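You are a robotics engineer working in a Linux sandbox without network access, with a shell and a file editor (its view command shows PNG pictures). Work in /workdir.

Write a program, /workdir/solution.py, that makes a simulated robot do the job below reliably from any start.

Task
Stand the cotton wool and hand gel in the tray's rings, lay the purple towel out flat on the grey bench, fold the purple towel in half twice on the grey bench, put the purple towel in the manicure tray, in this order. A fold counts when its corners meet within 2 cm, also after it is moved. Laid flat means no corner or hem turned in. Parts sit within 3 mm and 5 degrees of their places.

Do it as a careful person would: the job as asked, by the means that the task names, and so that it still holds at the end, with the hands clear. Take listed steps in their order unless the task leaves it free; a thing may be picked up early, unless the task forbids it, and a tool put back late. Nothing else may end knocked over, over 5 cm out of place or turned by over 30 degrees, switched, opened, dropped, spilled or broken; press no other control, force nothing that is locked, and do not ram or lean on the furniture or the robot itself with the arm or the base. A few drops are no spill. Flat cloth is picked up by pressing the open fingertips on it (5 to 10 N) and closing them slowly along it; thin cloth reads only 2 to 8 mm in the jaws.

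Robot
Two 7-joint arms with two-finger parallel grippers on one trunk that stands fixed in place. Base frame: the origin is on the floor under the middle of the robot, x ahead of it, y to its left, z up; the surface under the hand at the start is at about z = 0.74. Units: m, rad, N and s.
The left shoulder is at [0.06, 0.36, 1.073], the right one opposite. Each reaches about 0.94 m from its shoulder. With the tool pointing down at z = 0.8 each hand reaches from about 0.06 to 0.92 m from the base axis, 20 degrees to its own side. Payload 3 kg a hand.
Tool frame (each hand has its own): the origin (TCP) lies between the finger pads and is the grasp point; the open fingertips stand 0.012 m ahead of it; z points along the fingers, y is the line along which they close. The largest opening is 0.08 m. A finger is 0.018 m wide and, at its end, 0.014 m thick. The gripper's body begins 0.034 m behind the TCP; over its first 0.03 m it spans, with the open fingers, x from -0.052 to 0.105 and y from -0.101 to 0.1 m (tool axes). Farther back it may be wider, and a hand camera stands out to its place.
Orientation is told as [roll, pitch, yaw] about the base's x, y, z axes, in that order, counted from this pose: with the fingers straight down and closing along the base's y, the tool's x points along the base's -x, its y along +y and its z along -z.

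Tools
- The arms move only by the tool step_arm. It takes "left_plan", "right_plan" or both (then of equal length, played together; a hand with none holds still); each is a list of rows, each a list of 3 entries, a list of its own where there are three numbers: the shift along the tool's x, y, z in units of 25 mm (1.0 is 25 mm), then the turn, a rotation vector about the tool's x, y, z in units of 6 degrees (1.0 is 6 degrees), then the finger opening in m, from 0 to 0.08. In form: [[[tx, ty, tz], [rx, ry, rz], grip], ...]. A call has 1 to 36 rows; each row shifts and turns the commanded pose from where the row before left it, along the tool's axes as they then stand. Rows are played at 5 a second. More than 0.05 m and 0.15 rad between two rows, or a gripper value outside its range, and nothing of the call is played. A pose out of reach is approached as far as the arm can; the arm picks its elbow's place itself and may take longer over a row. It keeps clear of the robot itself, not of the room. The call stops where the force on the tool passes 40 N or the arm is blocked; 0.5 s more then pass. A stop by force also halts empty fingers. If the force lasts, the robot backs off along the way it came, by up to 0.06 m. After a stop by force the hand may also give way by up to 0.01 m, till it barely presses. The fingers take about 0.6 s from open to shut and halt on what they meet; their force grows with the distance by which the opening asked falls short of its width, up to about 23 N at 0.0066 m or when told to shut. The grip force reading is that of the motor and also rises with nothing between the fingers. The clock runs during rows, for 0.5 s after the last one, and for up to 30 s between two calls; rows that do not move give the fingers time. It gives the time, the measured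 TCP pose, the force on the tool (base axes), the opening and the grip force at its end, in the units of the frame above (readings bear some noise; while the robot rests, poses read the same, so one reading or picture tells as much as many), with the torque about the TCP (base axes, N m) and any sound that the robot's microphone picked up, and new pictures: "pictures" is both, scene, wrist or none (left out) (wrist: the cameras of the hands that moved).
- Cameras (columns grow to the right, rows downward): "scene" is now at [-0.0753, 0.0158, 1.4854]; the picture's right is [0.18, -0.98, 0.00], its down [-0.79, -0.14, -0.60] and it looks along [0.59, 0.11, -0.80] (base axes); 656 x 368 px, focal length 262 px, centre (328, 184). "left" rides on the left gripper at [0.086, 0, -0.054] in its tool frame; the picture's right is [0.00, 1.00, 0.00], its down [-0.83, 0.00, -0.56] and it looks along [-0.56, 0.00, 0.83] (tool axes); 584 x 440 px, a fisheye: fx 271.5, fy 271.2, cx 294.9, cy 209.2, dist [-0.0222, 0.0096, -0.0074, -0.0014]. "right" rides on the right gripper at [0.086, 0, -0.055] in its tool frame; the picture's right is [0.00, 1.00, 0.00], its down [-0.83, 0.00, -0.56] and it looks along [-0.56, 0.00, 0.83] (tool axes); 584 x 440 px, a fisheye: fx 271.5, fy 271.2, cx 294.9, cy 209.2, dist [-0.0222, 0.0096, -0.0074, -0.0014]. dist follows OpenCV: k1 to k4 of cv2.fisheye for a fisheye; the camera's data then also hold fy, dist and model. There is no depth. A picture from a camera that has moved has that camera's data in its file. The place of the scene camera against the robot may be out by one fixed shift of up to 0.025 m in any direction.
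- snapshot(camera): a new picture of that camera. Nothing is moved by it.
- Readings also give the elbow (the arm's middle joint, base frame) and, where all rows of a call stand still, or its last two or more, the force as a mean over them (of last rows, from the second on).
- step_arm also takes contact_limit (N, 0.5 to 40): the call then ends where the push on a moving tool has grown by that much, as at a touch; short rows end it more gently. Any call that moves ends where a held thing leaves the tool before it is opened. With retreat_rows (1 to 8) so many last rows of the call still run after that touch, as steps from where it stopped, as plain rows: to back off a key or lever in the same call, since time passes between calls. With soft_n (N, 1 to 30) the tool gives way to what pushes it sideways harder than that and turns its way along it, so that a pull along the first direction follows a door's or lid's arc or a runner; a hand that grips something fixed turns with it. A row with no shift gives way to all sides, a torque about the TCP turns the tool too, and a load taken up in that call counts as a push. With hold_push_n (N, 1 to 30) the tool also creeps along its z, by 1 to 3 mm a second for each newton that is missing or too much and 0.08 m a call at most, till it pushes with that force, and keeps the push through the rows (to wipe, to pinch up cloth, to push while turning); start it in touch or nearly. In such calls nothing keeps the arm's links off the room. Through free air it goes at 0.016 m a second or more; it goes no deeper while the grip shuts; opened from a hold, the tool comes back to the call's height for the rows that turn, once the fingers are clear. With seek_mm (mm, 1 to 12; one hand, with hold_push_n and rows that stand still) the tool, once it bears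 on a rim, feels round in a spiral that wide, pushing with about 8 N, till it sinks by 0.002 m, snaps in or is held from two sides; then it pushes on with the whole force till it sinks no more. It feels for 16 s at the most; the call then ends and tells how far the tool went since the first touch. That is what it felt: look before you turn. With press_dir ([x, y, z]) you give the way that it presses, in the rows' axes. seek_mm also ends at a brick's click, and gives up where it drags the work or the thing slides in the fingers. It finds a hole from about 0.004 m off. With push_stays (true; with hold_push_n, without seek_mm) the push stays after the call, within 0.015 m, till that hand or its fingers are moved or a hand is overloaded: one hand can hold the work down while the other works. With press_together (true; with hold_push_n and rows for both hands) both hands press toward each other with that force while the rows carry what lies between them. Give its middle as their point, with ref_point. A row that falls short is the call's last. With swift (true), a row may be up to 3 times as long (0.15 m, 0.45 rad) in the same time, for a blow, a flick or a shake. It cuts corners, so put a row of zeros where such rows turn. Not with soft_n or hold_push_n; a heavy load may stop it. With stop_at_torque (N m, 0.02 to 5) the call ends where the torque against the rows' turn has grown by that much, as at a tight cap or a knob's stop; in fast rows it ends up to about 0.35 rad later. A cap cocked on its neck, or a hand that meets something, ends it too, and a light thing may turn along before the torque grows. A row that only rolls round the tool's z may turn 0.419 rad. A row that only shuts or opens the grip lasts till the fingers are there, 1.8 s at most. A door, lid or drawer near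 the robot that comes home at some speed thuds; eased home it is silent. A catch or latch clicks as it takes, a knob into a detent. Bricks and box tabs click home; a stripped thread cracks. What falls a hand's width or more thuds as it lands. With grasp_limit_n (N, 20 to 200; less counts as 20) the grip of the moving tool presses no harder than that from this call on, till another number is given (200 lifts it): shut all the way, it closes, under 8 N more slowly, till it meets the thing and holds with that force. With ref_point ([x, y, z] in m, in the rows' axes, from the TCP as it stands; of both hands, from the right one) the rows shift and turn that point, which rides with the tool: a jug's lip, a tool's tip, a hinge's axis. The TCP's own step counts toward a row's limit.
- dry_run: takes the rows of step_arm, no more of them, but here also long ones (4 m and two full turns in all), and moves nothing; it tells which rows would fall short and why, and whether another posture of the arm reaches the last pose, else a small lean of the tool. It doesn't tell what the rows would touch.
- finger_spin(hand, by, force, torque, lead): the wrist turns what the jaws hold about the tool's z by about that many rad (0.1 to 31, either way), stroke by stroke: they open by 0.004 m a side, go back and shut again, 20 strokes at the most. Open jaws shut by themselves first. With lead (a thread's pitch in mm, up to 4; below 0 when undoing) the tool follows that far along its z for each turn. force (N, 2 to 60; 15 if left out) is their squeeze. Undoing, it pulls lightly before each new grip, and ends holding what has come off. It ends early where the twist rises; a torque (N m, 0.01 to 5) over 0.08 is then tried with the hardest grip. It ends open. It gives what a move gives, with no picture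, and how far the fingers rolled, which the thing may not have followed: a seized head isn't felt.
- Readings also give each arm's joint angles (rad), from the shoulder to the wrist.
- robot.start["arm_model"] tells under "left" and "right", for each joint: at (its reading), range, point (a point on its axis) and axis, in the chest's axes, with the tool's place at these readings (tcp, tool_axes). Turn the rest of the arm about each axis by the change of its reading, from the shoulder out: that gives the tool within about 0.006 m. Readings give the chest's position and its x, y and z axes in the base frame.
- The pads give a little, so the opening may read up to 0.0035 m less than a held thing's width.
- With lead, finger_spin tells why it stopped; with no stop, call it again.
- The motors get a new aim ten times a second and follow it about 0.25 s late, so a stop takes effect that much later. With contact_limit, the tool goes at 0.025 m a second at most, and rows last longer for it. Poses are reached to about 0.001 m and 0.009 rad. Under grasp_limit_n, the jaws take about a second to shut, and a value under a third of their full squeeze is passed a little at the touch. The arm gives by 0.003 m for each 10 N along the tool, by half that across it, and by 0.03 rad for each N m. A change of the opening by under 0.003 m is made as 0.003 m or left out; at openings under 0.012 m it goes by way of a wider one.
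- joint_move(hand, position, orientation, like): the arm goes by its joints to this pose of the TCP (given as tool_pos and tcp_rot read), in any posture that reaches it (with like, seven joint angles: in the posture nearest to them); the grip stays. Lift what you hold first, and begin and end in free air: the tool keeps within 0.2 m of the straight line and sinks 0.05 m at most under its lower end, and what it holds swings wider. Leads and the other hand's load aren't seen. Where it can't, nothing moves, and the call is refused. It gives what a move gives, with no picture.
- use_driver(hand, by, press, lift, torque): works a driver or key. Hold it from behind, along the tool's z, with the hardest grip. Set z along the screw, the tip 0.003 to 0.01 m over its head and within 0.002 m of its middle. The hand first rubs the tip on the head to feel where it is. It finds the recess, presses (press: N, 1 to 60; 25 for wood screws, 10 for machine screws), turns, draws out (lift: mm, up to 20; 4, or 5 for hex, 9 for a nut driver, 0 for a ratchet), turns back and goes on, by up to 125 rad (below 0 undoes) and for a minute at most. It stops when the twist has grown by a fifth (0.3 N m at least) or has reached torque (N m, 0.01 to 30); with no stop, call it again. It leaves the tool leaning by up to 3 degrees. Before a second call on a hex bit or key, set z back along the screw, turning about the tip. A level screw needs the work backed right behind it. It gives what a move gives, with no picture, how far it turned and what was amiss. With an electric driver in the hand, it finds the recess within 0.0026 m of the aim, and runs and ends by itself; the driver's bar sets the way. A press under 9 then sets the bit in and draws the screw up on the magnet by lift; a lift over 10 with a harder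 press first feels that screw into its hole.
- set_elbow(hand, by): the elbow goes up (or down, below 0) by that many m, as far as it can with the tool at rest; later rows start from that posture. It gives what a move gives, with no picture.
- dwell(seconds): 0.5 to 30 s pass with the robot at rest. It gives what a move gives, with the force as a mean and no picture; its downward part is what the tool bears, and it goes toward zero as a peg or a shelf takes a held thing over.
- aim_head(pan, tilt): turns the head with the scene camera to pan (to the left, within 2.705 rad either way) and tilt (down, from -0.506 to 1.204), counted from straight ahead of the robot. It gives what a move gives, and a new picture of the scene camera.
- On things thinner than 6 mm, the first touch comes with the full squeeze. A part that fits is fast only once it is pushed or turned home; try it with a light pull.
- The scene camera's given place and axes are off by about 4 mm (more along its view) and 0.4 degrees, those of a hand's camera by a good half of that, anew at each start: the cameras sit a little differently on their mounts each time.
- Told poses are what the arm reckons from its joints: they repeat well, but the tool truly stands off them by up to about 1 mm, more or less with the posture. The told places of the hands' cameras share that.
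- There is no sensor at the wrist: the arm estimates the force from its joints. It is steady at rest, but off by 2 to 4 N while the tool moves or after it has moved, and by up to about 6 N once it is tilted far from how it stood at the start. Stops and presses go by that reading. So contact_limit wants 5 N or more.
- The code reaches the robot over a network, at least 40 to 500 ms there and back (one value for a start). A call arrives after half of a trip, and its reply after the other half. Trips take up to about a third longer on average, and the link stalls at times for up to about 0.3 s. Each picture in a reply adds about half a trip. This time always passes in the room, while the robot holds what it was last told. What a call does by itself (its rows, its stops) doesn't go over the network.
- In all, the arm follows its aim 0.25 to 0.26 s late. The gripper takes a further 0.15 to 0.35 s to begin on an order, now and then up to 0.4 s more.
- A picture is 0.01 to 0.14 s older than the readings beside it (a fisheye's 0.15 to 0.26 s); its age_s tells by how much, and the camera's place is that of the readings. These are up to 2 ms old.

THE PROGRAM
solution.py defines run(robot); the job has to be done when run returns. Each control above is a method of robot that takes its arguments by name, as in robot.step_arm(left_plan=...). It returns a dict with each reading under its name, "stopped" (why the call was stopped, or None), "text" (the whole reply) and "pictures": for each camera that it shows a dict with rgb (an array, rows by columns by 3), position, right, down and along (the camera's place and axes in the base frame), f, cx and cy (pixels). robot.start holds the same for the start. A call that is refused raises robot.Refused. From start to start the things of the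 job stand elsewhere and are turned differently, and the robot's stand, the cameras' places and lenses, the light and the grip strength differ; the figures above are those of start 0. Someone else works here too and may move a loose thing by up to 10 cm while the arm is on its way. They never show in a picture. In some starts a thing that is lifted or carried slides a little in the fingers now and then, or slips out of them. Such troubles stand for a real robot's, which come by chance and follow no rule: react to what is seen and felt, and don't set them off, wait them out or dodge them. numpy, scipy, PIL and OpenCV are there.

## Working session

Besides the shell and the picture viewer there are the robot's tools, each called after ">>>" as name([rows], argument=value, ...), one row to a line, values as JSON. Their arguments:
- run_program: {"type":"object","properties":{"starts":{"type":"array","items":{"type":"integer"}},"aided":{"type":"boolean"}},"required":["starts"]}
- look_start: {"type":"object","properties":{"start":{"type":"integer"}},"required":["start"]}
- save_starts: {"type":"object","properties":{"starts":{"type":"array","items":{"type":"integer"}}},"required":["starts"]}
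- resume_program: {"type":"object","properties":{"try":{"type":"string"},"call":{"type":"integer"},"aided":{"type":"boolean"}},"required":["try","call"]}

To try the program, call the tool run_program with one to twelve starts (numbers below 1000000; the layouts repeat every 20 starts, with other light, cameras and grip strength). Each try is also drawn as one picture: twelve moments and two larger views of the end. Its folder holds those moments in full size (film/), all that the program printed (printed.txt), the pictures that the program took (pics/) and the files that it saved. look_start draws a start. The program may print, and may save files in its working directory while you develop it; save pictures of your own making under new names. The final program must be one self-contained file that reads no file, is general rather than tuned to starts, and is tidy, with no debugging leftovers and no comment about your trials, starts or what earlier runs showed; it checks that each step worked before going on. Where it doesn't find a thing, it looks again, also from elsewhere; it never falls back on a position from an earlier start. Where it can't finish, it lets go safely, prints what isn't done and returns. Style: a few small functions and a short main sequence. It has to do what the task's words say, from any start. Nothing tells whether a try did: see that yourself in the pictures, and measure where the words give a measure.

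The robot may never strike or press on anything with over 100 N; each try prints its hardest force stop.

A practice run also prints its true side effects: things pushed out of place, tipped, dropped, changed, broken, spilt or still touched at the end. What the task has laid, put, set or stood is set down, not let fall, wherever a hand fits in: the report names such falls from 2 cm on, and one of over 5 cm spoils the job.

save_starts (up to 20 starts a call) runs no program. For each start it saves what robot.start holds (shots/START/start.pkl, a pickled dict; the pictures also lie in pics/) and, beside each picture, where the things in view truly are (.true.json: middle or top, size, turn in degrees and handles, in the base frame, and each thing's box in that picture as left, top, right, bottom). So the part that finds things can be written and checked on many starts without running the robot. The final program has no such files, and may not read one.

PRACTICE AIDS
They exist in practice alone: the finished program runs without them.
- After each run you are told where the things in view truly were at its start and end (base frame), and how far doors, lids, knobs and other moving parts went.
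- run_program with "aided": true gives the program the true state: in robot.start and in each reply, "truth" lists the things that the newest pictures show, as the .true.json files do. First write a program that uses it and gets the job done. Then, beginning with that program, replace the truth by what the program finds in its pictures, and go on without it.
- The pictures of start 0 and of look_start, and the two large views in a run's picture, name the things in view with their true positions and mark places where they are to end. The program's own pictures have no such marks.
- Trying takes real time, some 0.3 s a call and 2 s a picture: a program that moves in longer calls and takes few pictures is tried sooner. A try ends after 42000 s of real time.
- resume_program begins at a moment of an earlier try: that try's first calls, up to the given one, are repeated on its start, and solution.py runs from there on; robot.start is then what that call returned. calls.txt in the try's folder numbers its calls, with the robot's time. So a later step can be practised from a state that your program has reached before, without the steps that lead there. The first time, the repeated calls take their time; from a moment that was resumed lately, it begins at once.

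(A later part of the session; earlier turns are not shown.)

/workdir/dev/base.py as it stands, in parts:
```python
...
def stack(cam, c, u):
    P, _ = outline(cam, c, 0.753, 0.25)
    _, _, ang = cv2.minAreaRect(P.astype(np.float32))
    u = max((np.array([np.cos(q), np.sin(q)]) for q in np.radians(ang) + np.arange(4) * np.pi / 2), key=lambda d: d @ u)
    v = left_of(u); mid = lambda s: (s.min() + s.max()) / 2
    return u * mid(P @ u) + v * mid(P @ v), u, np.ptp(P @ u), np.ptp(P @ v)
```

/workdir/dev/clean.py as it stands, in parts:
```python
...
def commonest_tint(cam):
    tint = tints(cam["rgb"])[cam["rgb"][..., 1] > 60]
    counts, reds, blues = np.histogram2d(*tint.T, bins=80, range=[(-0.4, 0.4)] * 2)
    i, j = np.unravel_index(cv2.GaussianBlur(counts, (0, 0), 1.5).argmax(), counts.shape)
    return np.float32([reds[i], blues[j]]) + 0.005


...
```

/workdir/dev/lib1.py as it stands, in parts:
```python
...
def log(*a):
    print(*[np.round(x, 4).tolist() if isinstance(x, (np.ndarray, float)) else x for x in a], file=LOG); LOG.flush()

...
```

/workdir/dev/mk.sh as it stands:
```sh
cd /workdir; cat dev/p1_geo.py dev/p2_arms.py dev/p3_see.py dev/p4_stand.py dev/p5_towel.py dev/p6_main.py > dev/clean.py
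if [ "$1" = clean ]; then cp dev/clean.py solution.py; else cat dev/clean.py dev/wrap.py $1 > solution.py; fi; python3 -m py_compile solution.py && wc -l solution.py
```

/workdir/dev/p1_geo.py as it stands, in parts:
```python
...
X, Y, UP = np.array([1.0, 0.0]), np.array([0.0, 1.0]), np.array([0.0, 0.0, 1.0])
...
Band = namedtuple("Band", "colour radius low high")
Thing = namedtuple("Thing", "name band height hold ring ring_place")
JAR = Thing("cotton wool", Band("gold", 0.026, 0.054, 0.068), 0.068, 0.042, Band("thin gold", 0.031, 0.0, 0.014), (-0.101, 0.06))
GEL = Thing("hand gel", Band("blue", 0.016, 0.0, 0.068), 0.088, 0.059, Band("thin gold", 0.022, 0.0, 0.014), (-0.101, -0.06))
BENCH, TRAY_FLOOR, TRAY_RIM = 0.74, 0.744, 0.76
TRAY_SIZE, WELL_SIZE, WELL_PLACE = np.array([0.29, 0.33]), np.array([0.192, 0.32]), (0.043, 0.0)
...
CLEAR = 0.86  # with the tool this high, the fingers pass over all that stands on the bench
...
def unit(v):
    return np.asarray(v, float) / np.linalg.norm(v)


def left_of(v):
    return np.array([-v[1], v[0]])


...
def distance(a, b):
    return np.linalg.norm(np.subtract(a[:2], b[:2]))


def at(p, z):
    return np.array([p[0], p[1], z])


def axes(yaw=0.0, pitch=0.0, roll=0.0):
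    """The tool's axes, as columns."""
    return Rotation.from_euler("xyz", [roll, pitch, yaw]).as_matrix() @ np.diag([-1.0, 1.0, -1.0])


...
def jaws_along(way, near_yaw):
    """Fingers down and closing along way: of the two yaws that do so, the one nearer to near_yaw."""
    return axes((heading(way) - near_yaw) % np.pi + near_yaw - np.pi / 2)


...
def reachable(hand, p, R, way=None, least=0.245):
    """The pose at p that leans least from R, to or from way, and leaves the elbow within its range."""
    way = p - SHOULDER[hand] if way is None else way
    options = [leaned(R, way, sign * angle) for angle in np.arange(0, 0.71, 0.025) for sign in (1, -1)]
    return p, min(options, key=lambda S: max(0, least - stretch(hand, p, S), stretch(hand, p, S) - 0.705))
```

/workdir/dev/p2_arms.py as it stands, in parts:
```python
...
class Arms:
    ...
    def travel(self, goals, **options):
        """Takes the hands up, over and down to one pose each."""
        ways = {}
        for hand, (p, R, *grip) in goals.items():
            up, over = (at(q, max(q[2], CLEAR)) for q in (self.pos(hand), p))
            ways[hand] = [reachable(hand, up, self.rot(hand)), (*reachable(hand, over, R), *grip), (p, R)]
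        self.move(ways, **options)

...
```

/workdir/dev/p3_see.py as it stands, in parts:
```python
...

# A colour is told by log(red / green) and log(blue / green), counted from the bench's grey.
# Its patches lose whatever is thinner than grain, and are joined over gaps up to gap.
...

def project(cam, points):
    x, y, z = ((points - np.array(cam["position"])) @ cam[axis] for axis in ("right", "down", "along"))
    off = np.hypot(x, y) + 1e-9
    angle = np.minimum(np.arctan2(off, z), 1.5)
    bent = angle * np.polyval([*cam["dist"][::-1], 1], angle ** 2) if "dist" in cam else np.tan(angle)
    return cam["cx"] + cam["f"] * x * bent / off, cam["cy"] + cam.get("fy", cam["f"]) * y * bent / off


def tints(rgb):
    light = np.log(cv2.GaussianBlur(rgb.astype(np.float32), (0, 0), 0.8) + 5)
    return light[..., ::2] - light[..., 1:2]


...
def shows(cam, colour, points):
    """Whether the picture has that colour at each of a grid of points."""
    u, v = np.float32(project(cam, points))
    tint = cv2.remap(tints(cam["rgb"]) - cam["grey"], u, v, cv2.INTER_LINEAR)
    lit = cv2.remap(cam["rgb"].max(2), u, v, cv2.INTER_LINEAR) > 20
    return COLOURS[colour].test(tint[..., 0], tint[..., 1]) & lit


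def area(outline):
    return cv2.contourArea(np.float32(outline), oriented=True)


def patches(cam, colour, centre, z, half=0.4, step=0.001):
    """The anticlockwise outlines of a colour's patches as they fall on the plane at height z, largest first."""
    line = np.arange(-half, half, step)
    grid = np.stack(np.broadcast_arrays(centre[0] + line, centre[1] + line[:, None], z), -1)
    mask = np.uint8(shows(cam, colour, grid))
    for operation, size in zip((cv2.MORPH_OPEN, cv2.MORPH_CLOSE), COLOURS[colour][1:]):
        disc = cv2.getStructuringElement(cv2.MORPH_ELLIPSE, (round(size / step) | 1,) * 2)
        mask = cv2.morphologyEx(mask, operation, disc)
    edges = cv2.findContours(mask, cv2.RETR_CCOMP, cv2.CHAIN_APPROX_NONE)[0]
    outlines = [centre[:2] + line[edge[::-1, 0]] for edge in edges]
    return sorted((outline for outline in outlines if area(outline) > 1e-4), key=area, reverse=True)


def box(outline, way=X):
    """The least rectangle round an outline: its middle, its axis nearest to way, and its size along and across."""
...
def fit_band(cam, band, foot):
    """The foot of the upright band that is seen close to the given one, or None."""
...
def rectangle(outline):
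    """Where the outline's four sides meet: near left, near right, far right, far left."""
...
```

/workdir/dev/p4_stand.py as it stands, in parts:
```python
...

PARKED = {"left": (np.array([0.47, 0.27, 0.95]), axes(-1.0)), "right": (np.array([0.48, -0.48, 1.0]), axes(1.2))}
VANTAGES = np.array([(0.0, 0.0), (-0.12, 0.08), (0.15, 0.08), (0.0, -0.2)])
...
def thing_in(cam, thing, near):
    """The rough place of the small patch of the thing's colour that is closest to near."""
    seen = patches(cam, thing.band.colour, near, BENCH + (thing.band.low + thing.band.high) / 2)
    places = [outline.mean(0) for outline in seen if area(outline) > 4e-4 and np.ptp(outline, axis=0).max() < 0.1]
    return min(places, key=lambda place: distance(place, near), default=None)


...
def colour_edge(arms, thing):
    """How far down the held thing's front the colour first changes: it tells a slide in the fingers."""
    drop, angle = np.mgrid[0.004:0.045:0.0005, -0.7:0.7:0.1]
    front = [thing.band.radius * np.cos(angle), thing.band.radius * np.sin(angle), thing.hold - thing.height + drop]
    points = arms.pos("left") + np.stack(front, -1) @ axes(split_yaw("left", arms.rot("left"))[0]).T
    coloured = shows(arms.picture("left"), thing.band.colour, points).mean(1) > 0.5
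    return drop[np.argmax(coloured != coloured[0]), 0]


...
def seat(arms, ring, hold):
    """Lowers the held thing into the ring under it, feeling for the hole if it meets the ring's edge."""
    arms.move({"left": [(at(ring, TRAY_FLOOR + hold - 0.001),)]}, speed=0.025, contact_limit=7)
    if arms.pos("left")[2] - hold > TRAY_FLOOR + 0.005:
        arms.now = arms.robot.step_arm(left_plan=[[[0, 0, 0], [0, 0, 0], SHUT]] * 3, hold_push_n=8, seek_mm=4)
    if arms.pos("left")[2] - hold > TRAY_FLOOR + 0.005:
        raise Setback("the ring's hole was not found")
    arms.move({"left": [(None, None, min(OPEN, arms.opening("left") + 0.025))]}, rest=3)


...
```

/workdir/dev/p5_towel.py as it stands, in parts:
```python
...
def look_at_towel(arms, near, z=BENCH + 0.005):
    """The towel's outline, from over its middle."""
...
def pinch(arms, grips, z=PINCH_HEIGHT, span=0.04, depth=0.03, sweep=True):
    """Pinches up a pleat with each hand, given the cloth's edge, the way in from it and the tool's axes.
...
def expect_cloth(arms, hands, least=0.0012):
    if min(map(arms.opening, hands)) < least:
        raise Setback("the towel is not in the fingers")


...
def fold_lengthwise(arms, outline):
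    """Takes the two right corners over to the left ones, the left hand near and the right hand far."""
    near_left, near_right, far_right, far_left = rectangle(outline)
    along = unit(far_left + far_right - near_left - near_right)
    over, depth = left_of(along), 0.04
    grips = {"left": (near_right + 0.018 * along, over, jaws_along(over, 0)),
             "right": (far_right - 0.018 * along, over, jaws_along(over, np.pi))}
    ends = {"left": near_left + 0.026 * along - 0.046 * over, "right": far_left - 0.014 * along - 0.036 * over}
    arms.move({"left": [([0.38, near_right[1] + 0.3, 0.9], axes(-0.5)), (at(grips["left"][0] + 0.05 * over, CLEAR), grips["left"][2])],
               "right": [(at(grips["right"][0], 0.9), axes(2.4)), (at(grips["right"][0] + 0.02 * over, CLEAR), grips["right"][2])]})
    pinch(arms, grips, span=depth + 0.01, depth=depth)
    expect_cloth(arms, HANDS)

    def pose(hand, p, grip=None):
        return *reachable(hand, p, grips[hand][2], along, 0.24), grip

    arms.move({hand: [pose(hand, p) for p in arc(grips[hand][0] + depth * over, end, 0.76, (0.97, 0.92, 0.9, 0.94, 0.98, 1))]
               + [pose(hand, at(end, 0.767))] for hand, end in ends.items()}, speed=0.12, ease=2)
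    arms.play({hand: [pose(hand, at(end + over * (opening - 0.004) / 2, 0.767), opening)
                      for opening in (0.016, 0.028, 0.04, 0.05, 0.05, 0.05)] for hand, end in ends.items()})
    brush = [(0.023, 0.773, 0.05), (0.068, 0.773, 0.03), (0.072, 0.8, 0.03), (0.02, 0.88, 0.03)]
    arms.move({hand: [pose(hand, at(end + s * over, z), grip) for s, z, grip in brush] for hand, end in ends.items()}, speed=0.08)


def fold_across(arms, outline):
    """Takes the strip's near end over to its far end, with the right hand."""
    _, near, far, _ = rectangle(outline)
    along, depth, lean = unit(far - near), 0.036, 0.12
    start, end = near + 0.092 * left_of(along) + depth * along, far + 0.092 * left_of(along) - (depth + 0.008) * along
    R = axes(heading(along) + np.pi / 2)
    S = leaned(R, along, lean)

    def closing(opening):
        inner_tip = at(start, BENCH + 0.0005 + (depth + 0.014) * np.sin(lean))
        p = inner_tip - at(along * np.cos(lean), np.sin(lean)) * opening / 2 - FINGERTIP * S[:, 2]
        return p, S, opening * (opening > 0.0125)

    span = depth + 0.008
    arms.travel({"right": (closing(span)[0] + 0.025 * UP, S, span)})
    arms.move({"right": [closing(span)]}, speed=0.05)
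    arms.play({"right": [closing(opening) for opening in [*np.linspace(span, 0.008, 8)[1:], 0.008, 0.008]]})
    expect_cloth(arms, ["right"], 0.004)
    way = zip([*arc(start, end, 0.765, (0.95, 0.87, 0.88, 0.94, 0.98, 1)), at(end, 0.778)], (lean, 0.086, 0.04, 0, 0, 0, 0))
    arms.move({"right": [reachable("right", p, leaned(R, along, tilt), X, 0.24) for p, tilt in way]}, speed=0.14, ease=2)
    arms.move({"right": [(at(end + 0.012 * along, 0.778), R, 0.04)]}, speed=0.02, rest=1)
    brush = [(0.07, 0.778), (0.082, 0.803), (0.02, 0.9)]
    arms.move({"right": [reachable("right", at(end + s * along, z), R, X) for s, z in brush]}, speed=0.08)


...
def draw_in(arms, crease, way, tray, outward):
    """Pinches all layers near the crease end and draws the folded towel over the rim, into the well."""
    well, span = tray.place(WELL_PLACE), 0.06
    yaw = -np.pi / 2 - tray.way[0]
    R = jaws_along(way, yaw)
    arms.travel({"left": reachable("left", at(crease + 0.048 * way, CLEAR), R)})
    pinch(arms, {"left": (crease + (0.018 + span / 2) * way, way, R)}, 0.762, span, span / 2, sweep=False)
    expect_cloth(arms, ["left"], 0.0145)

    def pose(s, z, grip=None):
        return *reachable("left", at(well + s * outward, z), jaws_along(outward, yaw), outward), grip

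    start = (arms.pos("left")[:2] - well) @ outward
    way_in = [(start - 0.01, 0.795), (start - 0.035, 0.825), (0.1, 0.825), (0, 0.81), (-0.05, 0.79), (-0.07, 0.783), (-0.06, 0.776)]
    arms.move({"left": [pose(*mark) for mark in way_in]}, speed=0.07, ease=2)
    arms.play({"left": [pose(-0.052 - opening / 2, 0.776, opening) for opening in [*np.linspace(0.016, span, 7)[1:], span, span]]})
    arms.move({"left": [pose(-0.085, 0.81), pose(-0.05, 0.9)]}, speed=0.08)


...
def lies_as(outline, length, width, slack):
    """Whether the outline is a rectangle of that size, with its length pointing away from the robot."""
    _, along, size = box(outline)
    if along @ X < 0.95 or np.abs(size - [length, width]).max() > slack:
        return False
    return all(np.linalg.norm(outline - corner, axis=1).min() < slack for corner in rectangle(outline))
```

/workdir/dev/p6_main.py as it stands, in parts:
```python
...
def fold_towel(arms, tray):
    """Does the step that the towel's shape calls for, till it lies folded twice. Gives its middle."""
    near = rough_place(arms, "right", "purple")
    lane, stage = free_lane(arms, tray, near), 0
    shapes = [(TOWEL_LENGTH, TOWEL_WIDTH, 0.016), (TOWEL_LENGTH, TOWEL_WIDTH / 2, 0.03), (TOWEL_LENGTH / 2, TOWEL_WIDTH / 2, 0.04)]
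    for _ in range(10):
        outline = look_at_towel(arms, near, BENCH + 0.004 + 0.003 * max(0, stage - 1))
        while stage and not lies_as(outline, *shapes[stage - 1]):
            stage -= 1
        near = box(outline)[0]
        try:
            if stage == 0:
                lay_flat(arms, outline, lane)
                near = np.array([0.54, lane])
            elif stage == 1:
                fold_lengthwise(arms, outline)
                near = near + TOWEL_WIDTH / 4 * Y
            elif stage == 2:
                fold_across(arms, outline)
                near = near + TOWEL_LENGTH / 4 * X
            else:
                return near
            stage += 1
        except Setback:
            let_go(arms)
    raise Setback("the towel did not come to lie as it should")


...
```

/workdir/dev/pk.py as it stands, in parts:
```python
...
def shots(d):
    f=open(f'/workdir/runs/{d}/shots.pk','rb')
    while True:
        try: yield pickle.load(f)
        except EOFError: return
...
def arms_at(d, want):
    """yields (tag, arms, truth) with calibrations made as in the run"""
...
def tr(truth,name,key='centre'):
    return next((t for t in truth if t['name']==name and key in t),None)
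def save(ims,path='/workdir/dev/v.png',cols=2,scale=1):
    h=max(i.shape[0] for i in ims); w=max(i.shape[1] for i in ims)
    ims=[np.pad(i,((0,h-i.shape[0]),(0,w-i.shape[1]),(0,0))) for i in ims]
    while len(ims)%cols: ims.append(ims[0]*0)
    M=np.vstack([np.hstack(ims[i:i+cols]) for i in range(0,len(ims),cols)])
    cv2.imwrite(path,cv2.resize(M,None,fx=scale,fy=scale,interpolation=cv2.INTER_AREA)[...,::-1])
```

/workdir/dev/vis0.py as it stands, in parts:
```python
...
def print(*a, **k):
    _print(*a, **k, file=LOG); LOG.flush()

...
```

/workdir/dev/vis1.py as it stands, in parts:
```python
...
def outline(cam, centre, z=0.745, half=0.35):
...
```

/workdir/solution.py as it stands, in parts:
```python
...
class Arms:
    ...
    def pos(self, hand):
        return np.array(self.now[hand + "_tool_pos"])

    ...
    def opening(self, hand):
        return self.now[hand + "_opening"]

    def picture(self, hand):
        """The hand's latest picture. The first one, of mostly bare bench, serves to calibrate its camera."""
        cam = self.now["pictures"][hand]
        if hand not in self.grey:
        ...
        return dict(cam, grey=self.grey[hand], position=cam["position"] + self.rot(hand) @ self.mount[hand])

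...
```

View /workdir/dev/v.png

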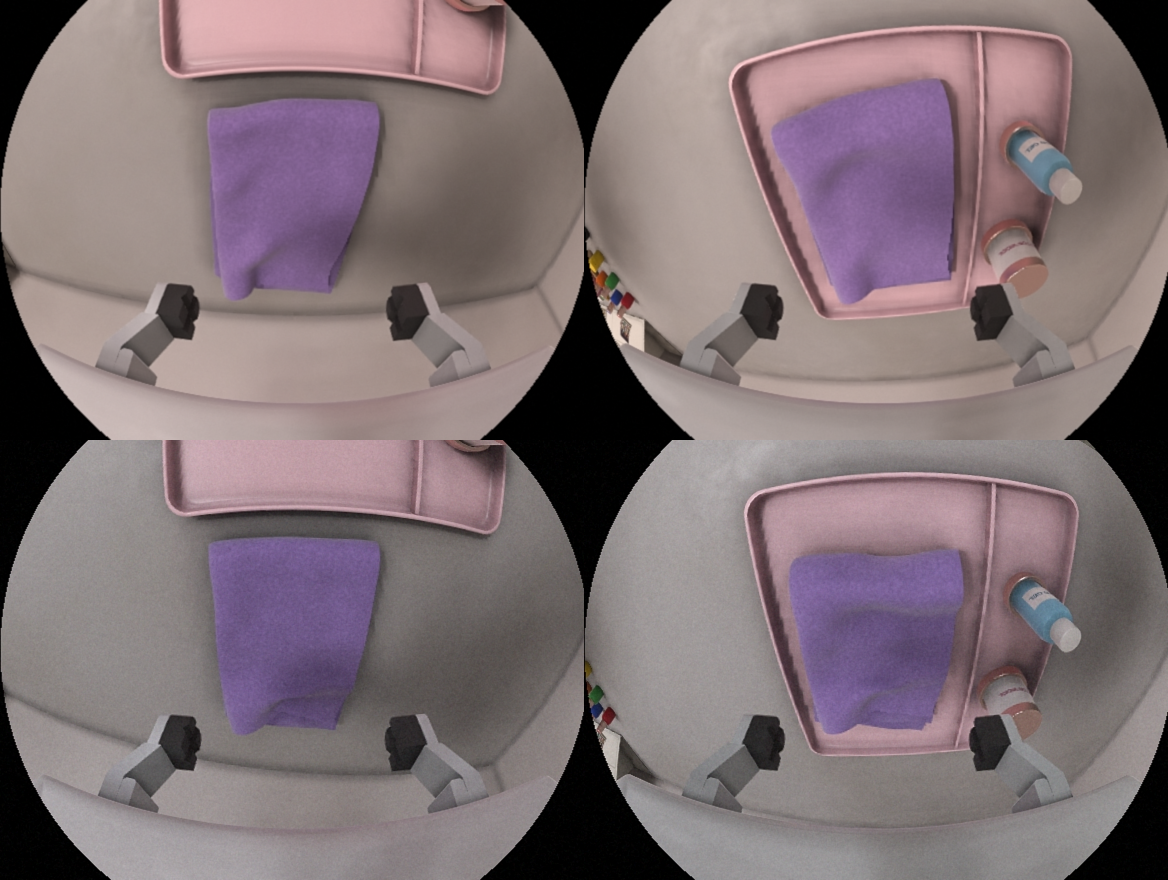

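```bash
cd /workdir && grep -n "REACH\|free_lane\|fold_len" runs/023_start174/log.txt | cut -c1-420; cat runs/023_start174/printed.txt | cut -c1-300; tail -3 runs/023_start174/calls.txt | cut -c1-300; python3 dev/L.py 023 towel 177 | cut -c1-1500;  python3 dev/L.py 023 things 162 174 177 166| cut -c1-700
```

```text
19:51 104s free_lane -3 mounts -5 2 14 / 13 13 23
24:70 154s fold_lengthwise open 0.52 top 25 z 8 4 3 20 d01 7 d23 6 d03 433 d12 434 MAX 439 | 328 123 rel -6 -5, 428 12, 433 8
25:  REACH 71 look_at_towel ['right hand out of reach, approached as far as the arm can: row 9 (row 9: the arm would meet the other arm; short by 0.013 m and 0.087 rad)'] [1.265, -0.319, -0.962, 2.702, -0.426, 0.67, -0.021] [0.131, 1.244, 1.316, 1.178, -1.452, 1.695, -0.904]
Not done: lay out and fold the towel; put the towel in the tray (a pose is out of reach)
69 151.8 s step_arm
70 154.5 s step_arm
71 158.3 s step_arm
start177 44 free_lane -155 mounts -17 6 41 / 14 -11 4 | 50 pinch o 81 46 | 54 FLAT open 1.00 top 11 z 5 4 3 7 | 55 as T size 440 278 deg 2 blunt 6 2 0 1 err -3 -1, 1 -2, 0 -3, -4 -1 | 60 pinch o 49 51 | 63 F1 top 24 near -6 -3 far -1 -2 | 64 as T size 453 139 deg 2 blunt 1 2 2 0 err -1 -2, -2 -136, 7 -132, 1 1 | 67 o 46 | 70 F2 top 49 z 20 27 3 16 MAX 23 -23 0, -4 2, -5 4 | 71 as T size 226 142 deg 2 | 73 stk 528 -91 deg 2 size 247 142 | 77 SLIDE top 47 z 20 27 3 16 MAX 22 -22 3, -3 2, -4 5 | 78 stk 660 245 deg -4 size 245 144 | 83 pinch o 124 | 83 SB the towel is not in the fingers | 83 DRAW SB the towel is not in the fingers | 86 let_go cot(416 103 778) han(537 102 788) man(477 201 750) | 88 stk 683 242 deg -2 size 242 148 | 93 pinch o 140 | 93 SB the towel is not in the fingers | 93 DRAW SB the towel is not in the fingers | 96 let_go cot(416 103 778) han(537 102 788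) man(477 201 750) | 98 stk 692 244 deg -3 size 239 146 | 102 SLIDE top 49 z 19 25 3 16 MAX 23 -23 3, -3 3, -4 5 | 103 stk 662 245 deg -0 size 242 142 | STOP 107 pinch the held thing left the tool | 107 pinch SB stopped in row 4 (left hand): the held thing left the tool; the comman | 107 DRAW SB stopped in row 4 (left hand): the held thing left the tool; the comman | 110 let_go cot(416 103 778) han(537 102 788) man(477 201 750) | 112 stk 675 246 deg -1 size 240 145 | 117 pinch o 143 | 117 SB the towel is not in the fingers | 117 DRAW SB the towel is not in the fingers | 120 let_go cot(416 103 778) han(537 102 78
start162 6 take o 51.9 yaw -140 | 12 carry n 6 slid 0 | touch | 14 seat at 0 0 3 | 16 stand cot(465 220 778) han(403 398 784) man(559 149 750) | 22 take o 31.6 yaw 40 | STOP 25 carry the held thing left the tool | 25 carry SB stopped in row 3 (left hand): the held thing left the tool; the comman | touch | 28 let_go cot(465 220 778) han(398 356 784) man(559 149 750) | 34 take o 31.6 yaw 40 | 43 carry n 9 slid 0 | 45 seat at 0 0 2 | 47 stand cot(466 220 778) han(454 101 788) man(559 149 750)
start166 6 take o 51.4 yaw 10 | 12 carry n 6 slid -1 | 14 seat at 0 0 3 | 16 stand cot(615 264 778) han(409 373 784) man(557 162 750) | 22 take o 31.8 yaw 0 | 27 carry n 5 slid -1 | 29 seat at 0 0 4 | 31 stand cot(615 264 778) han(496 261 788) man(557 162 750)
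start174 6 take o 51.7 yaw -140 | 11 carry n 5 slid 0 | 13 seat at 0 0 3 | 15 stand cot(545 468 778) han(422 596 784) man(492 364 750) | 21 take o 30.6 yaw 0 | 22 carry SB gel slipped | touch | 25 let_go cot(545 468 778) han(422 594 784) man(492 364 750) | 31 take o 30.1 yaw -0 | STOP 32 carry the held thing left the tool | 32 carry SB stopped in row 3 (left hand): the held thing left the tool; the comman | touch | 35 let_go cot(545 468 778) han(421 594 784) man(492 364 750) | 41 take o 30.1 yaw 0 | 46 carry n 5 slid 0 | touch | 48 seat at 0 0 4 | 50 stand cot(545 468 778) han(425 461 788) man(492 364 750)
start177 6 take o 51.8 yaw -150 | 16 carry n 10 slid 1 | 18 seat at 0 1 3 | 21 stand cot(416 102 778) han(409 426 784) man(476 201 750) | 28 take o 31.3 yaw -130 | 38 carry n 10 slid 0 | 40 seat at 1 0 4 | 43 stand cot(416 103 778) han(537 102 788) man(477 201 750)
```

```bash
cd /workdir && grep -n "def layout" -B3 -A6 runs/021_start141/solution.py | cut -c1-400
python3 - <<'E'
import re
def sub(f,a,b):
    s=open(f).read(); assert s.count(a)==1,(f,a,s.count(a)); open(f,'w').write(s.replace(a,b))
p1,p3,p4,p5,p6=('/workdir/dev/'+n for n in('p1_geo.py','p3_see.py','p4_stand.py','p5_towel.py','p6_main.py'))
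sub(p1,'''Thing = namedtuple("Thing", "name band height hold ring ring_place")
JAR = Thing("cotton wool", Band("gold", 0.026, 0.054, 0.068), 0.068, 0.042, Band("thin gold", 0.031, 0.0, 0.014), (-0.101, 0.06))
GEL = Thing("hand gel", Band("blue", 0.016, 0.0, 0.068), 0.088, 0.059, Band("thin gold", 0.022, 0.0, 0.014), (-0.101, -0.06))
''','''Thing = namedtuple("Thing", "name colour height hold band ring ring_place")
JAR = Thing("cotton wool", "gold", 0.068, 0.042,
            Band("shiny gold", 0.026, 0.054, 0.068), Band("thin gold", 0.031, 0.0, 0.014), (-0.101, 0.06))
GEL = Thing("hand gel", "blue", 0.088, 0.059,
            Band("blue", 0.016, 0.0, 0.068), Band("thin gold", 0.022, 0.0, 0.014), (-0.101, -0.06))
''')
sub(p1,"BENCH, TRAY_FLOOR, TRAY_RIM = 0.74, 0.744, 0.76","BENCH, BENCH_FRONT, TRAY_FLOOR, TRAY_RIM = 0.74, 0.27, 0.744, 0.76")
s=open(p3).read()
a=s.index('# A colour is told'); b=s.index('def project')
s=s[:a]+'''# A colour is told by r = log(red / green) and b = log(blue / green), counted from the bench's grey, and by the green.
# Its patches lose whatever is thinner than grain, and are joined over gaps up to gap.
Colour = namedtuple("Colour", "test grain gap")
COLOURS = {
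    "pink": Colour(lambda r, b, green: (r + b > 0.1) & (r > 0.04) & (b < 0.16), 0.015, 0.0),
    "gold": Colour(lambda r, b, green: (r - b > 0.09) & (b < 0.0), 0.01, 0.0),
    "thin gold": Colour(lambda r, b, green: (r - b > 0.09) & (b < 0.0), 0.0015, 0.0),
    "shiny gold": Colour(lambda r, b, green: (r - b > 0.09) & (b < 0.0) | (green > 200) & (b < 0.03), 0.01, 0.0),
    "blue": Colour(lambda r, b, green: (r < -0.15) & (b > 0.03), 0.002, 0.03),
    "purple": Colour(lambda r, b, green: (b > 0.23) & (r > 0.04), 0.003, 0.003),
    "vivid": Colour(lambda r, b, green: np.hypot(r, b) > 0.3, 0.008, 0.0),
}


'''+s[b:]
open(p3,'w').write(s)
sub(p3,'''    lit = cv2.remap(cam["rgb"].max(2), u, v, cv2.INTER_LINEAR) > 20
    return COLOURS[colour].test(tint[..., 0], tint[..., 1]) & lit''','''    rgb = cv2.remap(cam["rgb"], u, v, cv2.INTER_LINEAR)
    return COLOURS[colour].test(tint[..., 0], tint[..., 1], rgb[..., 1]) & (rgb.max(-1) > 20)''')
sub(p4,'''    seen = patches(cam, thing.band.colour, near, BENCH + (thing.band.low + thing.band.high) / 2)
    places = [outline.mean(0) for outline in seen if area(outline) > 4e-4 and np.ptp(outline, axis=0).max() < 0.1]
''','''    seen = patches(cam, thing.colour, near, BENCH + (thing.band.low + thing.band.high) / 2)
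    places = [outline.mean(0) for outline in seen if area(outline) > 0.7 * thing.band.radius ** 2
              and np.ptp(outline, axis=0).max() < 0.1 and outline[:, 0].min() > BENCH_FRONT]
''')
sub(p4,'shows(arms.picture("left"), thing.band.colour, points)','shows(arms.picture("left"), thing.colour, points)')
sub(p4,'''    if arms.pos("left")[2] - hold > TRAY_FLOOR + 0.005:
        raise''','''    if arms.pos("left")[2] - hold > TRAY_FLOOR + 0.01:
        raise''')
sub(p4,'"left": (np.array([0.47, 0.27, 0.95]), axes(-1.0))','"left": (np.array([0.48, 0.36, 0.96]), axes(-0.6))')
E
sh dev/mk.sh; cat > dev/t16.py <<'E'
exec(open('/workdir/dev/pk.py').read())
import glob
for d in sorted(glob.glob('/workdir/runs/023_*')):
    d=d.split('/')[-1]; out=[]
    for tag,A,T in arms_at(d,lambda t:t.split()[1] in('survey','measure','take')):
        cam=A.picture('left')
        for th,n in ((JAR,'cotton wool jar'),(GEL,'hand gel bottle')):
            g=tr(T,n)
            if g is None: continue
            foot=np.array(g['centre'])-th.height/2*UP
            if 'survey' in tag:
                p=thing_in(cam,th,np.array(tr(T,'manicure tray')['centre'][:2]))
                if p is None or distance(p,foot)>0.015: out.append('%s %s %s'%(tag,n[:3],p if p is None else int(distance(p,foot)*1000)))
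            elif 'measure' in tag and distance(cam['position'],foot)<0.02 or 'take' in tag and distance(A.pos('left'),foot)<0.01 and A.opening('left')>0.07:
                f=fit_band(cam,th.band,foot); out.append(tag.split()[1][0]+n[0]+('None' if f is None else '%d,%d,%d'%tuple(np.round((f-foot)*1000))))
    print(d[-3:],' '.join(out[:14]))
E
python3 dev/t16.py
```

```text
163-    return out
164-
165-TRAYS = np.array([[0.489, 0.246], [0.558, 0.272], [0.559, 0.149], [0.504, 0.308], [0.477, 0.251], [0.454, 0.253], [0.557, 0.162], [0.534, 0.255], [0.497, 0.242], [0.438, 0.243], [0.464, 0.257], [0.438, 0.243], [0.466, 0.263], [0.433, 0.148], [0.492, 0.364], [0.491, 0.269], [0.485, 0.268], [0.476, 0.2], [0.509, 0.267], [0.481, 0.247]])
166:def layout(A): return int(np.argmin(np.linalg.norm(TRAYS - truth(A.now, "manicure tray", "centre")["centre"][:2], axis=1)))
167-import os
168-X, Y = np.array([1.0, 0.0]), np.array([0.0, 1.0])
169-PARK = {"left": (np.array([0.47, 0.27, 0.95]), axes(-1.0)), "right": (np.array([0.48, -0.48, 1.0]), axes(1.2))}
170-SHOTS = []
171-RNG = np.random.default_rng(int.from_bytes(os.urandom(4), "little"))
172-def pick(name, *v):
830 solution.py
160 mc-1,-1,1 tc-1,0,-2 mc-1,0,-2 mh-1,-1,-4 th2,0,-9 mh-1,-1,-14
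161 mc-2,1,1 tcNone mc-2,0,0 tcNone mc-1,0,0 tcNone mc-2,1,1 tcNone mc-1,0,0 tcNone mc-1,0,0 tcNone mc-1,0,0 tcNone
162 mc-1,1,1 tc-1,1,-3 mc0,1,-2 mh-1,-1,-2 th1,-1,-6 mh-1,-1,-2 th2,0,-6 mh-1,0,-11
164 mc-1,1,1 tc0,-1,-4 mc-1,1,-1 tc-1,-2,-4 mc-1,1,1 tc-1,-2,-5 mc-1,1,1 tc-1,-2,-4 mc-1,0,0 tc-1,-1,-4 mc-1,1,0 tc-1,-2,-4 mc-1,1,0 tc-1,-1,-4
165 mc-1,0,1 tc0,0,-3 mc0,0,1 tc0,0,-3 mc-1,0,1 tc0,0,-3 mc-1,0,1 tc1,1,-1 mc-1,1,-2 mh-2,1,-5 th0,-1,-7 57 survey cot None mh-1,-1,-15
166 mc-1,1,1 tc1,1,-3 mc-1,0,-2 mh-2,0,-3 th1,0,-8 mh-1,0,-12
168 mc-2,1,1 tc-2,1,-4 mc-2,1,1 tc-2,0,-4 mc-2,1,2 tc-2,0,-4 mc-1,0,1 tc-2,0,-4 mc-2,1,2 tc-1,1,-3 mc-1,0,-1 mh-1,0,-2 th0,0,-8 mh-2,-1,-11
171 mc-1,0,2 tc1,2,-3 mc-1,1,-1 mh-2,-1,-3 th2,-1,-11 mh-1,-1,-10 mh-1,-1,-10 mh-1,-1,-10 mh-1,0,-9 mh-2,-1,-13
173 mc0,0,-1 tc2,1,-3 mc0,0,-2 mh-1,-1,-3 th1,0,-7 mh0,-1,-11
174 mc-1,1,-1 tc-1,-1,-3 mc-1,1,-1 mh0,0,-2 th1,0,-7 mh-1,0,-2 th1,0,-7 mh-1,0,-2 th1,-1,-7 mh-1,-1,-12
177 mc-1,1,0 tc1,-1,-3 19 survey cot None mc-2,1,-5 22 survey cot None mh-2,0,-2 th1,0,-7 41 survey cot None mh-2,-1,-14 72 survey cot None 87 survey cot None 97 survey cot None 111 survey cot None 121 survey cot None
179 mc-2,1,0 tc-1,1,-5 mc-2,1,-3 mh-3,0,-1 th0,0,-9 mh-2,0,-12 mh-2,0,-12
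```

```bash
cd /workdir && sed -i 's/| (green > 200) & (b < 0.03)/| (green > 200) \& (r < 0.06)/' dev/p3_see.py && sh dev/mk.sh && python3 dev/t16.py | head -3; cat > dev/t17.py <<'E'
exec(open('/workdir/dev/pk.py').read())
ims=[]
for d,n in (('023_start177','19'),('023_start165','57')):
    for tag,A,T in arms_at(d,lambda t:t.split()[0]==n):
        cam=A.picture('left'); c=np.array(tr(T,'cotton wool jar')['centre'])+[0,0,.034]
        u,v=np.int32(project(cam,c)); t=tints(cam['rgb'])-cam['grey']
        print(d,cam['grey'],np.round(t[v-9:v+10:9,u-9:u+10:9].reshape(-1,2),2).tolist(),cam['rgb'][v,u])
        ims.append(cam['rgb'])
save(ims)
E
python3 dev/t17.py
```

```text
830 solution.py
160 mc-1,-1,1 tc-1,0,-2 mc-1,0,-3 mh-1,-1,-4 th2,0,-9 mh-1,-1,-14
161 mc-2,1,1 tc-3,-3,-7 mc-2,0,0 tcNone mc-1,0,0 tc-2,-3,-6 mc-2,1,1 tc-3,-3,-6 mc-1,0,0 tcNone mc-1,0,0 tc-3,-3,-7 mc-1,0,0 tcNone
162 mc-1,1,1 tc-1,1,-3 mc0,1,-2 mh-1,-1,-2 th1,-1,-6 mh-1,-1,-2 th2,0,-6 mh-1,0,-11
023_start177 [ 0.075 -0.045] [[-0.05000000074505806, 0.019999999552965164], [-0.07000000029802322, 0.05000000074505806], [-0.07000000029802322, 0.03999999910593033], [-0.07999999821186066, 0.03999999910593033], [-0.07000000029802322, 0.03999999910593033], [-0.07999999821186066, 0.05000000074505806], [-0.07000000029802322, 0.05000000074505806], [-0.07000000029802322, 0.05000000074505806], [-0.07000000029802322, 0.03999999910593033]] [255 255 253]
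023_start165 [ 0.055 -0.025] [[0.009999999776482582, 0.0], [-0.03999999910593033, 0.019999999552965164], [-0.009999999776482582, -0.0], [-0.03999999910593033, 0.019999999552965164], [-0.009999999776482582, 0.009999999776482582], [-0.009999999776482582, 0.029999999329447746], [-0.03999999910593033, 0.019999999552965164], [-0.019999999552965164, 0.009999999776482582], [-0.009999999776482582, 0.009999999776482582]] [46 44 44]
```

View /workdir/dev/v.png

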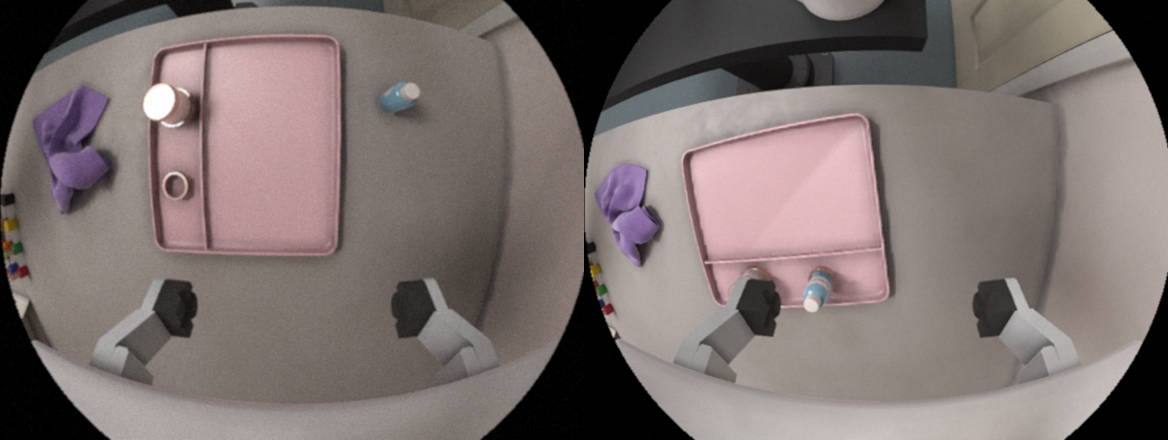

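```bash
cd /workdir && cat > dev/t17.py <<'E'
exec(open('/workdir/dev/pk.py').read())
ims=[]
for d,n in (('023_start161','4'),('023_start161','10'),('023_start164','4')):
    for tag,A,T in arms_at(d,lambda t:t.split()[0]==n):
        cam=A.picture('left'); c=np.array(tr(T,'cotton wool jar')['centre'])+[0,0,.034]
        line=np.arange(-.08,.08,.0004); grid=np.stack(np.broadcast_arrays(c[0]+line,c[1]+line[:,None],c[2]),-1)
        u,v=np.float32(project(cam,grid)); im=cv2.remap(cam['rgb'],u,v,cv2.INTER_LINEAR)
        for o in patches(cam,'shiny gold',c,c[2],.08,.0004): cv2.polylines(im,[np.int32((o-c[:2]+.08)/.0004)],True,(0,255,0))
        ims.append(im)
save(ims,cols=3)
E
python3 dev/t17.py
```

```text
(no output)
```

View /workdir/dev/v.png

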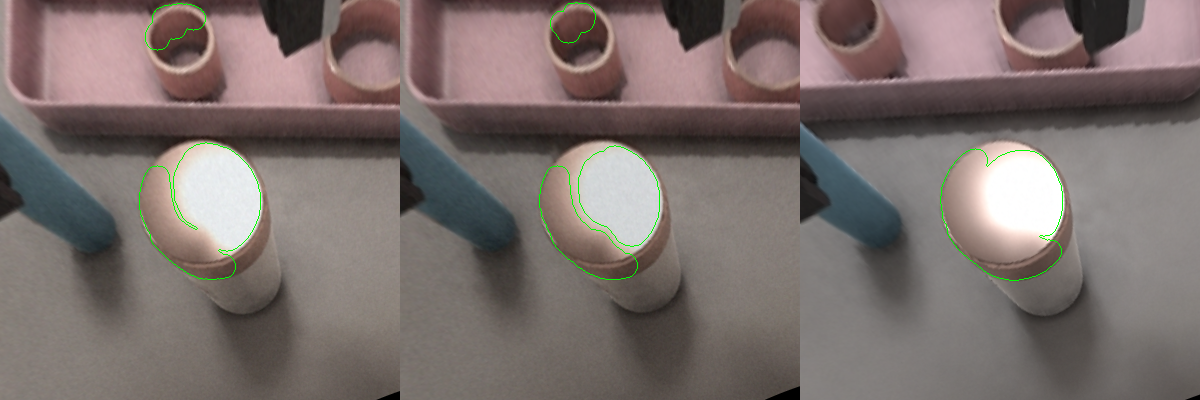

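```bash
cd /workdir && cat > dev/ed.py <<'E'
def sub(f,a,b):
    f='/workdir/dev/'+{1:'p1_geo.py',2:'p2_arms.py',3:'p3_see.py',4:'p4_stand.py',5:'p5_towel.py',6:'p6_main.py'}.get(f,f)
    s=open(f).read(); assert s.count(a)==1,(f,a,s.count(a)); open(f,'w').write(s.replace(a,b))
def between(f,a,b,new):
    f='/workdir/dev/'+{1:'p1_geo.py',2:'p2_arms.py',3:'p3_see.py',4:'p4_stand.py',5:'p5_towel.py',6:'p6_main.py'}.get(f,f)
    s=open(f).read(); i=s.index(a); j=s.index(b,i) if b else len(s); open(f,'w').write(s[:i]+new+s[j:])
E
python3 - <<'E'
exec(open('/workdir/dev/ed.py').read())
between(3,'# Its patches lose','def project','''# Its patches are tidied in steps: a size over 0 closes gaps of that width, one under 0 removes what is thinner.
Colour = namedtuple("Colour", "test tidying")
COLOURS = {
    "pink": Colour(lambda r, b, green: (r + b > 0.1) & (r > 0.04) & (b < 0.16), [-0.015]),
    "gold": Colour(lambda r, b, green: (r - b > 0.09) & (b < 0), [-0.01]),
    "thin gold": Colour(lambda r, b, green: (r - b > 0.09) & (b < 0), [-0.0015]),
    "shiny gold": Colour(lambda r, b, green: (r - b > 0.09) & (b < 0) | (green > 200) & (r < 0.06), [-0.002, 0.005, -0.01]),
    "blue": Colour(lambda r, b, green: (r < -0.15) & (b > 0.03), [-0.002, 0.03]),
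    "purple": Colour(lambda r, b, green: (b > 0.23) & (r > 0.04), [-0.003, 0.003]),
    "vivid": Colour(lambda r, b, green: np.hypot(r, b) > 0.3, [-0.008]),
}


''')
between(3,'    for operation, size in','    edges =','''    for size in COLOURS[colour].tidying:
        disc = cv2.getStructuringElement(cv2.MORPH_ELLIPSE, (round(abs(size) / step) | 1,) * 2)
        mask = cv2.morphologyEx(mask, cv2.MORPH_CLOSE if size > 0 else cv2.MORPH_OPEN, disc)
''')
# towel
sub(5,'''    ends = {"left": near_left + 0.026 * along - 0.046 * over, "right": far_left - 0.014 * along - 0.036 * over}''',
'''    ends = {"left": near_left + 0.03 * along - 0.051 * over, "right": far_left - 0.011 * along - 0.037 * over}''')
sub(5,'''    _, near, far, _ = rectangle(outline)
    along, depth, lean = unit(far - near), 0.036, 0.12
    start, end = near + 0.092 * left_of(along) + depth * along, far + 0.092 * left_of(along) - (depth + 0.008) * along
''','''    near, near_crease, far_crease, far = rectangle(outline)
    along, depth, lean = unit(far_crease - near_crease), 0.036, 0.12
    line = near_crease + 0.092 * left_of(along)
    start, end = (line + ((p - line) @ along + inset) * along for p, inset in ((near, depth + 0.006), (far, -depth - 0.008)))
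''')
sub(5,'''    R = jaws_along(way, yaw)
    arms.travel({"left": reachable("left", at(crease + 0.048 * way, CLEAR), R)})
    pinch(arms, {"left": (crease + (0.018 + span / 2) * way, way, R)}, 0.762, span, span / 2, sweep=False)
    expect_cloth(arms, ["left"], 0.0145)
''','''    R = jaws_along(way, yaw)
    arms.travel({"left": reachable("left", at(crease + (MARGIN + span / 2) * way, CLEAR), R)})
    pinch(arms, {"left": (crease + (MARGIN + span / 2) * way, way, R)}, PZ, span, span / 2, sweep=False)
    expect_cloth(arms, ["left"], 0.012)
''')
sub(5,'ARC = ','MARGIN, PZ = 0.018, 0.762\nARC = ')
between(6,'        outline = look_at_towel','            if stage == 0','''        try:
            outline = look_at_towel(arms, near, BENCH + 0.004 + 0.003 * max(0, stage - 1))
            while stage and not lies_as(outline, *shapes[stage - 1]):
                stage -= 1
            near = box(outline)[0]
''')
E
sh dev/mk.sh; python3 dev/t16.py | cut -c1-150; sed -n '/^def pinch/,/^def expect/p' dev/p5_towel.py | tail -14
```

```text
832 solution.py
160 mc-1,-1,1 tc3,1,4 mc-1,0,-2 mh-1,-1,-4 th2,0,-9 mh-1,-1,-14
161 mc-2,1,1 tc2,1,3 mc-2,-1,1 tc3,1,5 mc-1,0,0 tc2,1,3 mc-2,1,1 tc2,1,3 mc-1,0,0 tc3,1,4 mc-1,0,1 tc2,0,2 mc-1,0,1 tc2,1,3
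162 mc-1,1,2 tc1,2,-2 mc0,1,-1 mh-1,-1,-2 th1,-1,-6 mh-1,-1,-2 th2,0,-6 mh-1,0,-11
164 mc-1,1,1 tc0,-1,-3 mc-1,1,-1 tc0,-1,-3 mc-1,1,1 tc0,-1,-3 mc-1,1,1 tc0,-1,-3 mc-1,0,1 tc0,-1,-4 mc-1,1,0 tc0,-1,-4 mc-1,1,1 tc0,-1,-4
165 mc-1,0,2 tc4,2,2 mc0,0,1 tc4,2,3 mc-1,0,1 tc4,1,2 mc-1,0,1 tc4,2,3 mc0,1,-2 mh-2,1,-5 th0,-1,-7 57 survey cot None mh-1,-1,-15
166 mc-1,1,1 tc0,1,-2 mc-1,0,-1 mh-2,0,-3 th1,0,-8 mh-1,0,-12
168 mc-2,1,1 tc-1,1,-3 mc-2,1,2 tc-1,1,-3 mc-2,1,2 tc-1,1,-3 mc-1,0,1 tc-1,1,-3 mc-2,1,2 tc-1,1,-3 mc-1,0,-1 mh-1,0,-2 th0,0,-8 mh-2,-1,-11
171 mc-1,0,2 tc5,2,2 mc-1,1,-1 mh-2,-1,-3 th2,-1,-11 mh-1,-1,-10 mh-1,-1,-10 mh-1,-1,-10 mh-1,0,-9 mh-2,-1,-13
173 mc0,0,-1 tc1,0,-3 mc0,0,-1 mh-1,-1,-3 th1,0,-7 mh0,-1,-11
174 mc-1,1,0 tcNone mc-1,1,-1 mh0,0,-2 th1,0,-7 mh-1,0,-2 th1,0,-7 mh-1,0,-2 th1,-1,-7 mh-1,-1,-12
177 mc-1,1,0 tc3,-1,-1 19 survey cot None mc-2,1,-4 22 survey cot None mh-2,0,-2 th1,0,-7 41 survey cot None mh-2,-1,-14 72 survey cot None 87 survey 
179 mc-2,1,0 tc2,2,-2 mc-2,1,-3 mh-3,0,-1 th0,0,-9 mh-2,0,-12 mh-2,0,-12
    def pose(hand, opening, rise=0.0):
        edge, inward, R = grips[hand]
        return at(edge + inward * (depth - (opening if sweep else span) / 2), z + rise), R, opening * (opening > 0.0141)

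    arms.move({hand: [(*reachable(hand, *pose(hand, span, 0.06)[:2]), span), pose(hand, span, 0.02)] for hand in grips})
    arms.move({hand: [pose(hand, span)] for hand in grips}, speed=0.05)
    openings = np.linspace(span, 0.005 if sweep else 0.014, 6)
    rows = [(opening, 0) for opening in openings[1:]] + [(openings[-1], 0)] * 2
    arms.play({hand: [pose(hand, *row) for row in rows] for hand in grips})
    arms.play({hand: [pose(hand, openings[-1], rise) for rise in (0.0015, 0.003, 0.003)] for hand in grips})
    return min(map(arms.opening, grips))


def expect_cloth(arms, hands, least=0.0012):
```

```bash
cd /workdir && cat > dev/t18.py <<'E'
exec(open('/workdir/dev/pk.py').read())
import glob
S=[]
for d in sorted(glob.glob('/workdir/runs/023_*')):
    d=d.split('/')[-1]; n=0
    for tag,A,T in arms_at(d,lambda t:t.split()[1] in('take',)):
        g=tr(T,'cotton wool jar')
        if g is None: continue
        foot=np.array(g['centre'])-0.034*UP
        if distance(A.pos('left'),foot)<0.01 and A.opening('left')>0.07 and n<2: S.append((A.picture('left'),foot)); n+=1
t0=COLOURS['shiny gold'].test
t1=lambda r,b,green:(r-b>0.09)&(b<0)|(green>200)&(r<0.06)|(green>150)&(b<0.02)&(r>0.05)
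t2=lambda r,b,green:(r-b>0.09)&(b<0)|(green>170)&((r<0.06)|(b<0.02))
t3=lambda r,b,green:(r-b>0.11)&(b<0)|(green>190)&((r<0.06)|(b<0.02))
for t in (t0,t1,t2,t3):
  for tid in ([-0.01],[-0.004,0.005,-0.01],[-0.006,0.006]):
    COLOURS['shiny gold']=Colour(t,tid)
    print(tid,' '.join('-' if f is None else '%d'%round(distance(f,foot)*1000) for cam,foot in S for f in [fit_band(cam,JAR.band,foot)]))
E
python3 dev/t18.py
```

```text
[-0.01] 1 4 - 2 2 2 0 1 1 2 2 2 2 2 1 1
[-0.004, 0.005, -0.01] 3 2 2 1 1 1 4 4 1 2 1 5 1 1 2 2
[-0.006, 0.006] - 3 3 2 1 1 5 6 1 2 2 6 2 1 1 1
[-0.01] 1 4 - 2 1 1 0 0 1 2 2 2 2 1 1 1
[-0.004, 0.005, -0.01] 3 2 2 2 1 1 4 4 1 2 1 5 1 1 2 2
[-0.006, 0.006] - 3 3 2 1 1 5 6 1 2 2 6 1 1 2 2
[-0.01] 1 3 4 1 1 1 1 1 1 2 2 3 2 2 1 1
[-0.004, 0.005, -0.01] 3 2 2 2 1 1 4 5 1 1 1 5 2 1 2 2
[-0.006, 0.006] - 3 3 2 1 1 5 6 1 2 1 6 1 1 1 2
[-0.01] 1 5 - 1 2 2 0 1 2 2 2 1 2 3 1 1
[-0.004, 0.005, -0.01] 2 2 2 1 2 2 3 3 1 2 2 4 2 2 1 1
[-0.006, 0.006] 2 2 2 1 2 2 4 4 2 2 2 2 2 2 1 1
```

```bash
cd /workdir && cat > dev/t18.py <<'E'
exec(open('/workdir/dev/pk.py').read())
import glob
def lv(rgb):
    g=cv2.GaussianBlur(rgb[40:260,120:460,1],(0,0),2); t=tints(rgb)[40:260,120:460]; t=t-commonest_tint(dict(rgb=rgb)); m=np.abs(t).max(2)<0.03
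    return '%d/%d'%tuple(np.percentile(g[m],[50,98]))
print(' '.join(lv(pickle.load(open(f,'rb'))['pictures']['left']['rgb']) for f in glob.glob('/workdir/shots/*/start.pkl')))
print(' '.join(lv(next(p['left']['rgb'] for t,p,_,_ in shots(d.split('/')[-1]) if t=='3 measure')) for d in sorted(glob.glob('/workdir/runs/023_*')) if any(t=='3 measure' for t,*_ in shots(d.split('/')[-1]))))
E
python3 dev/t18.py
```

```text
110/146 88/109 132/143 131/148 95/114 96/112 122/144 123/134 121/137 112/139 98/110 111/128 99/118 108/127 109/124 118/130 88/98 116/154 108/122 122/145
123/140 128/137 91/102 117/133 124/143 113/130 121/139 119/136 127/151 114/121 102/115 90/100
```

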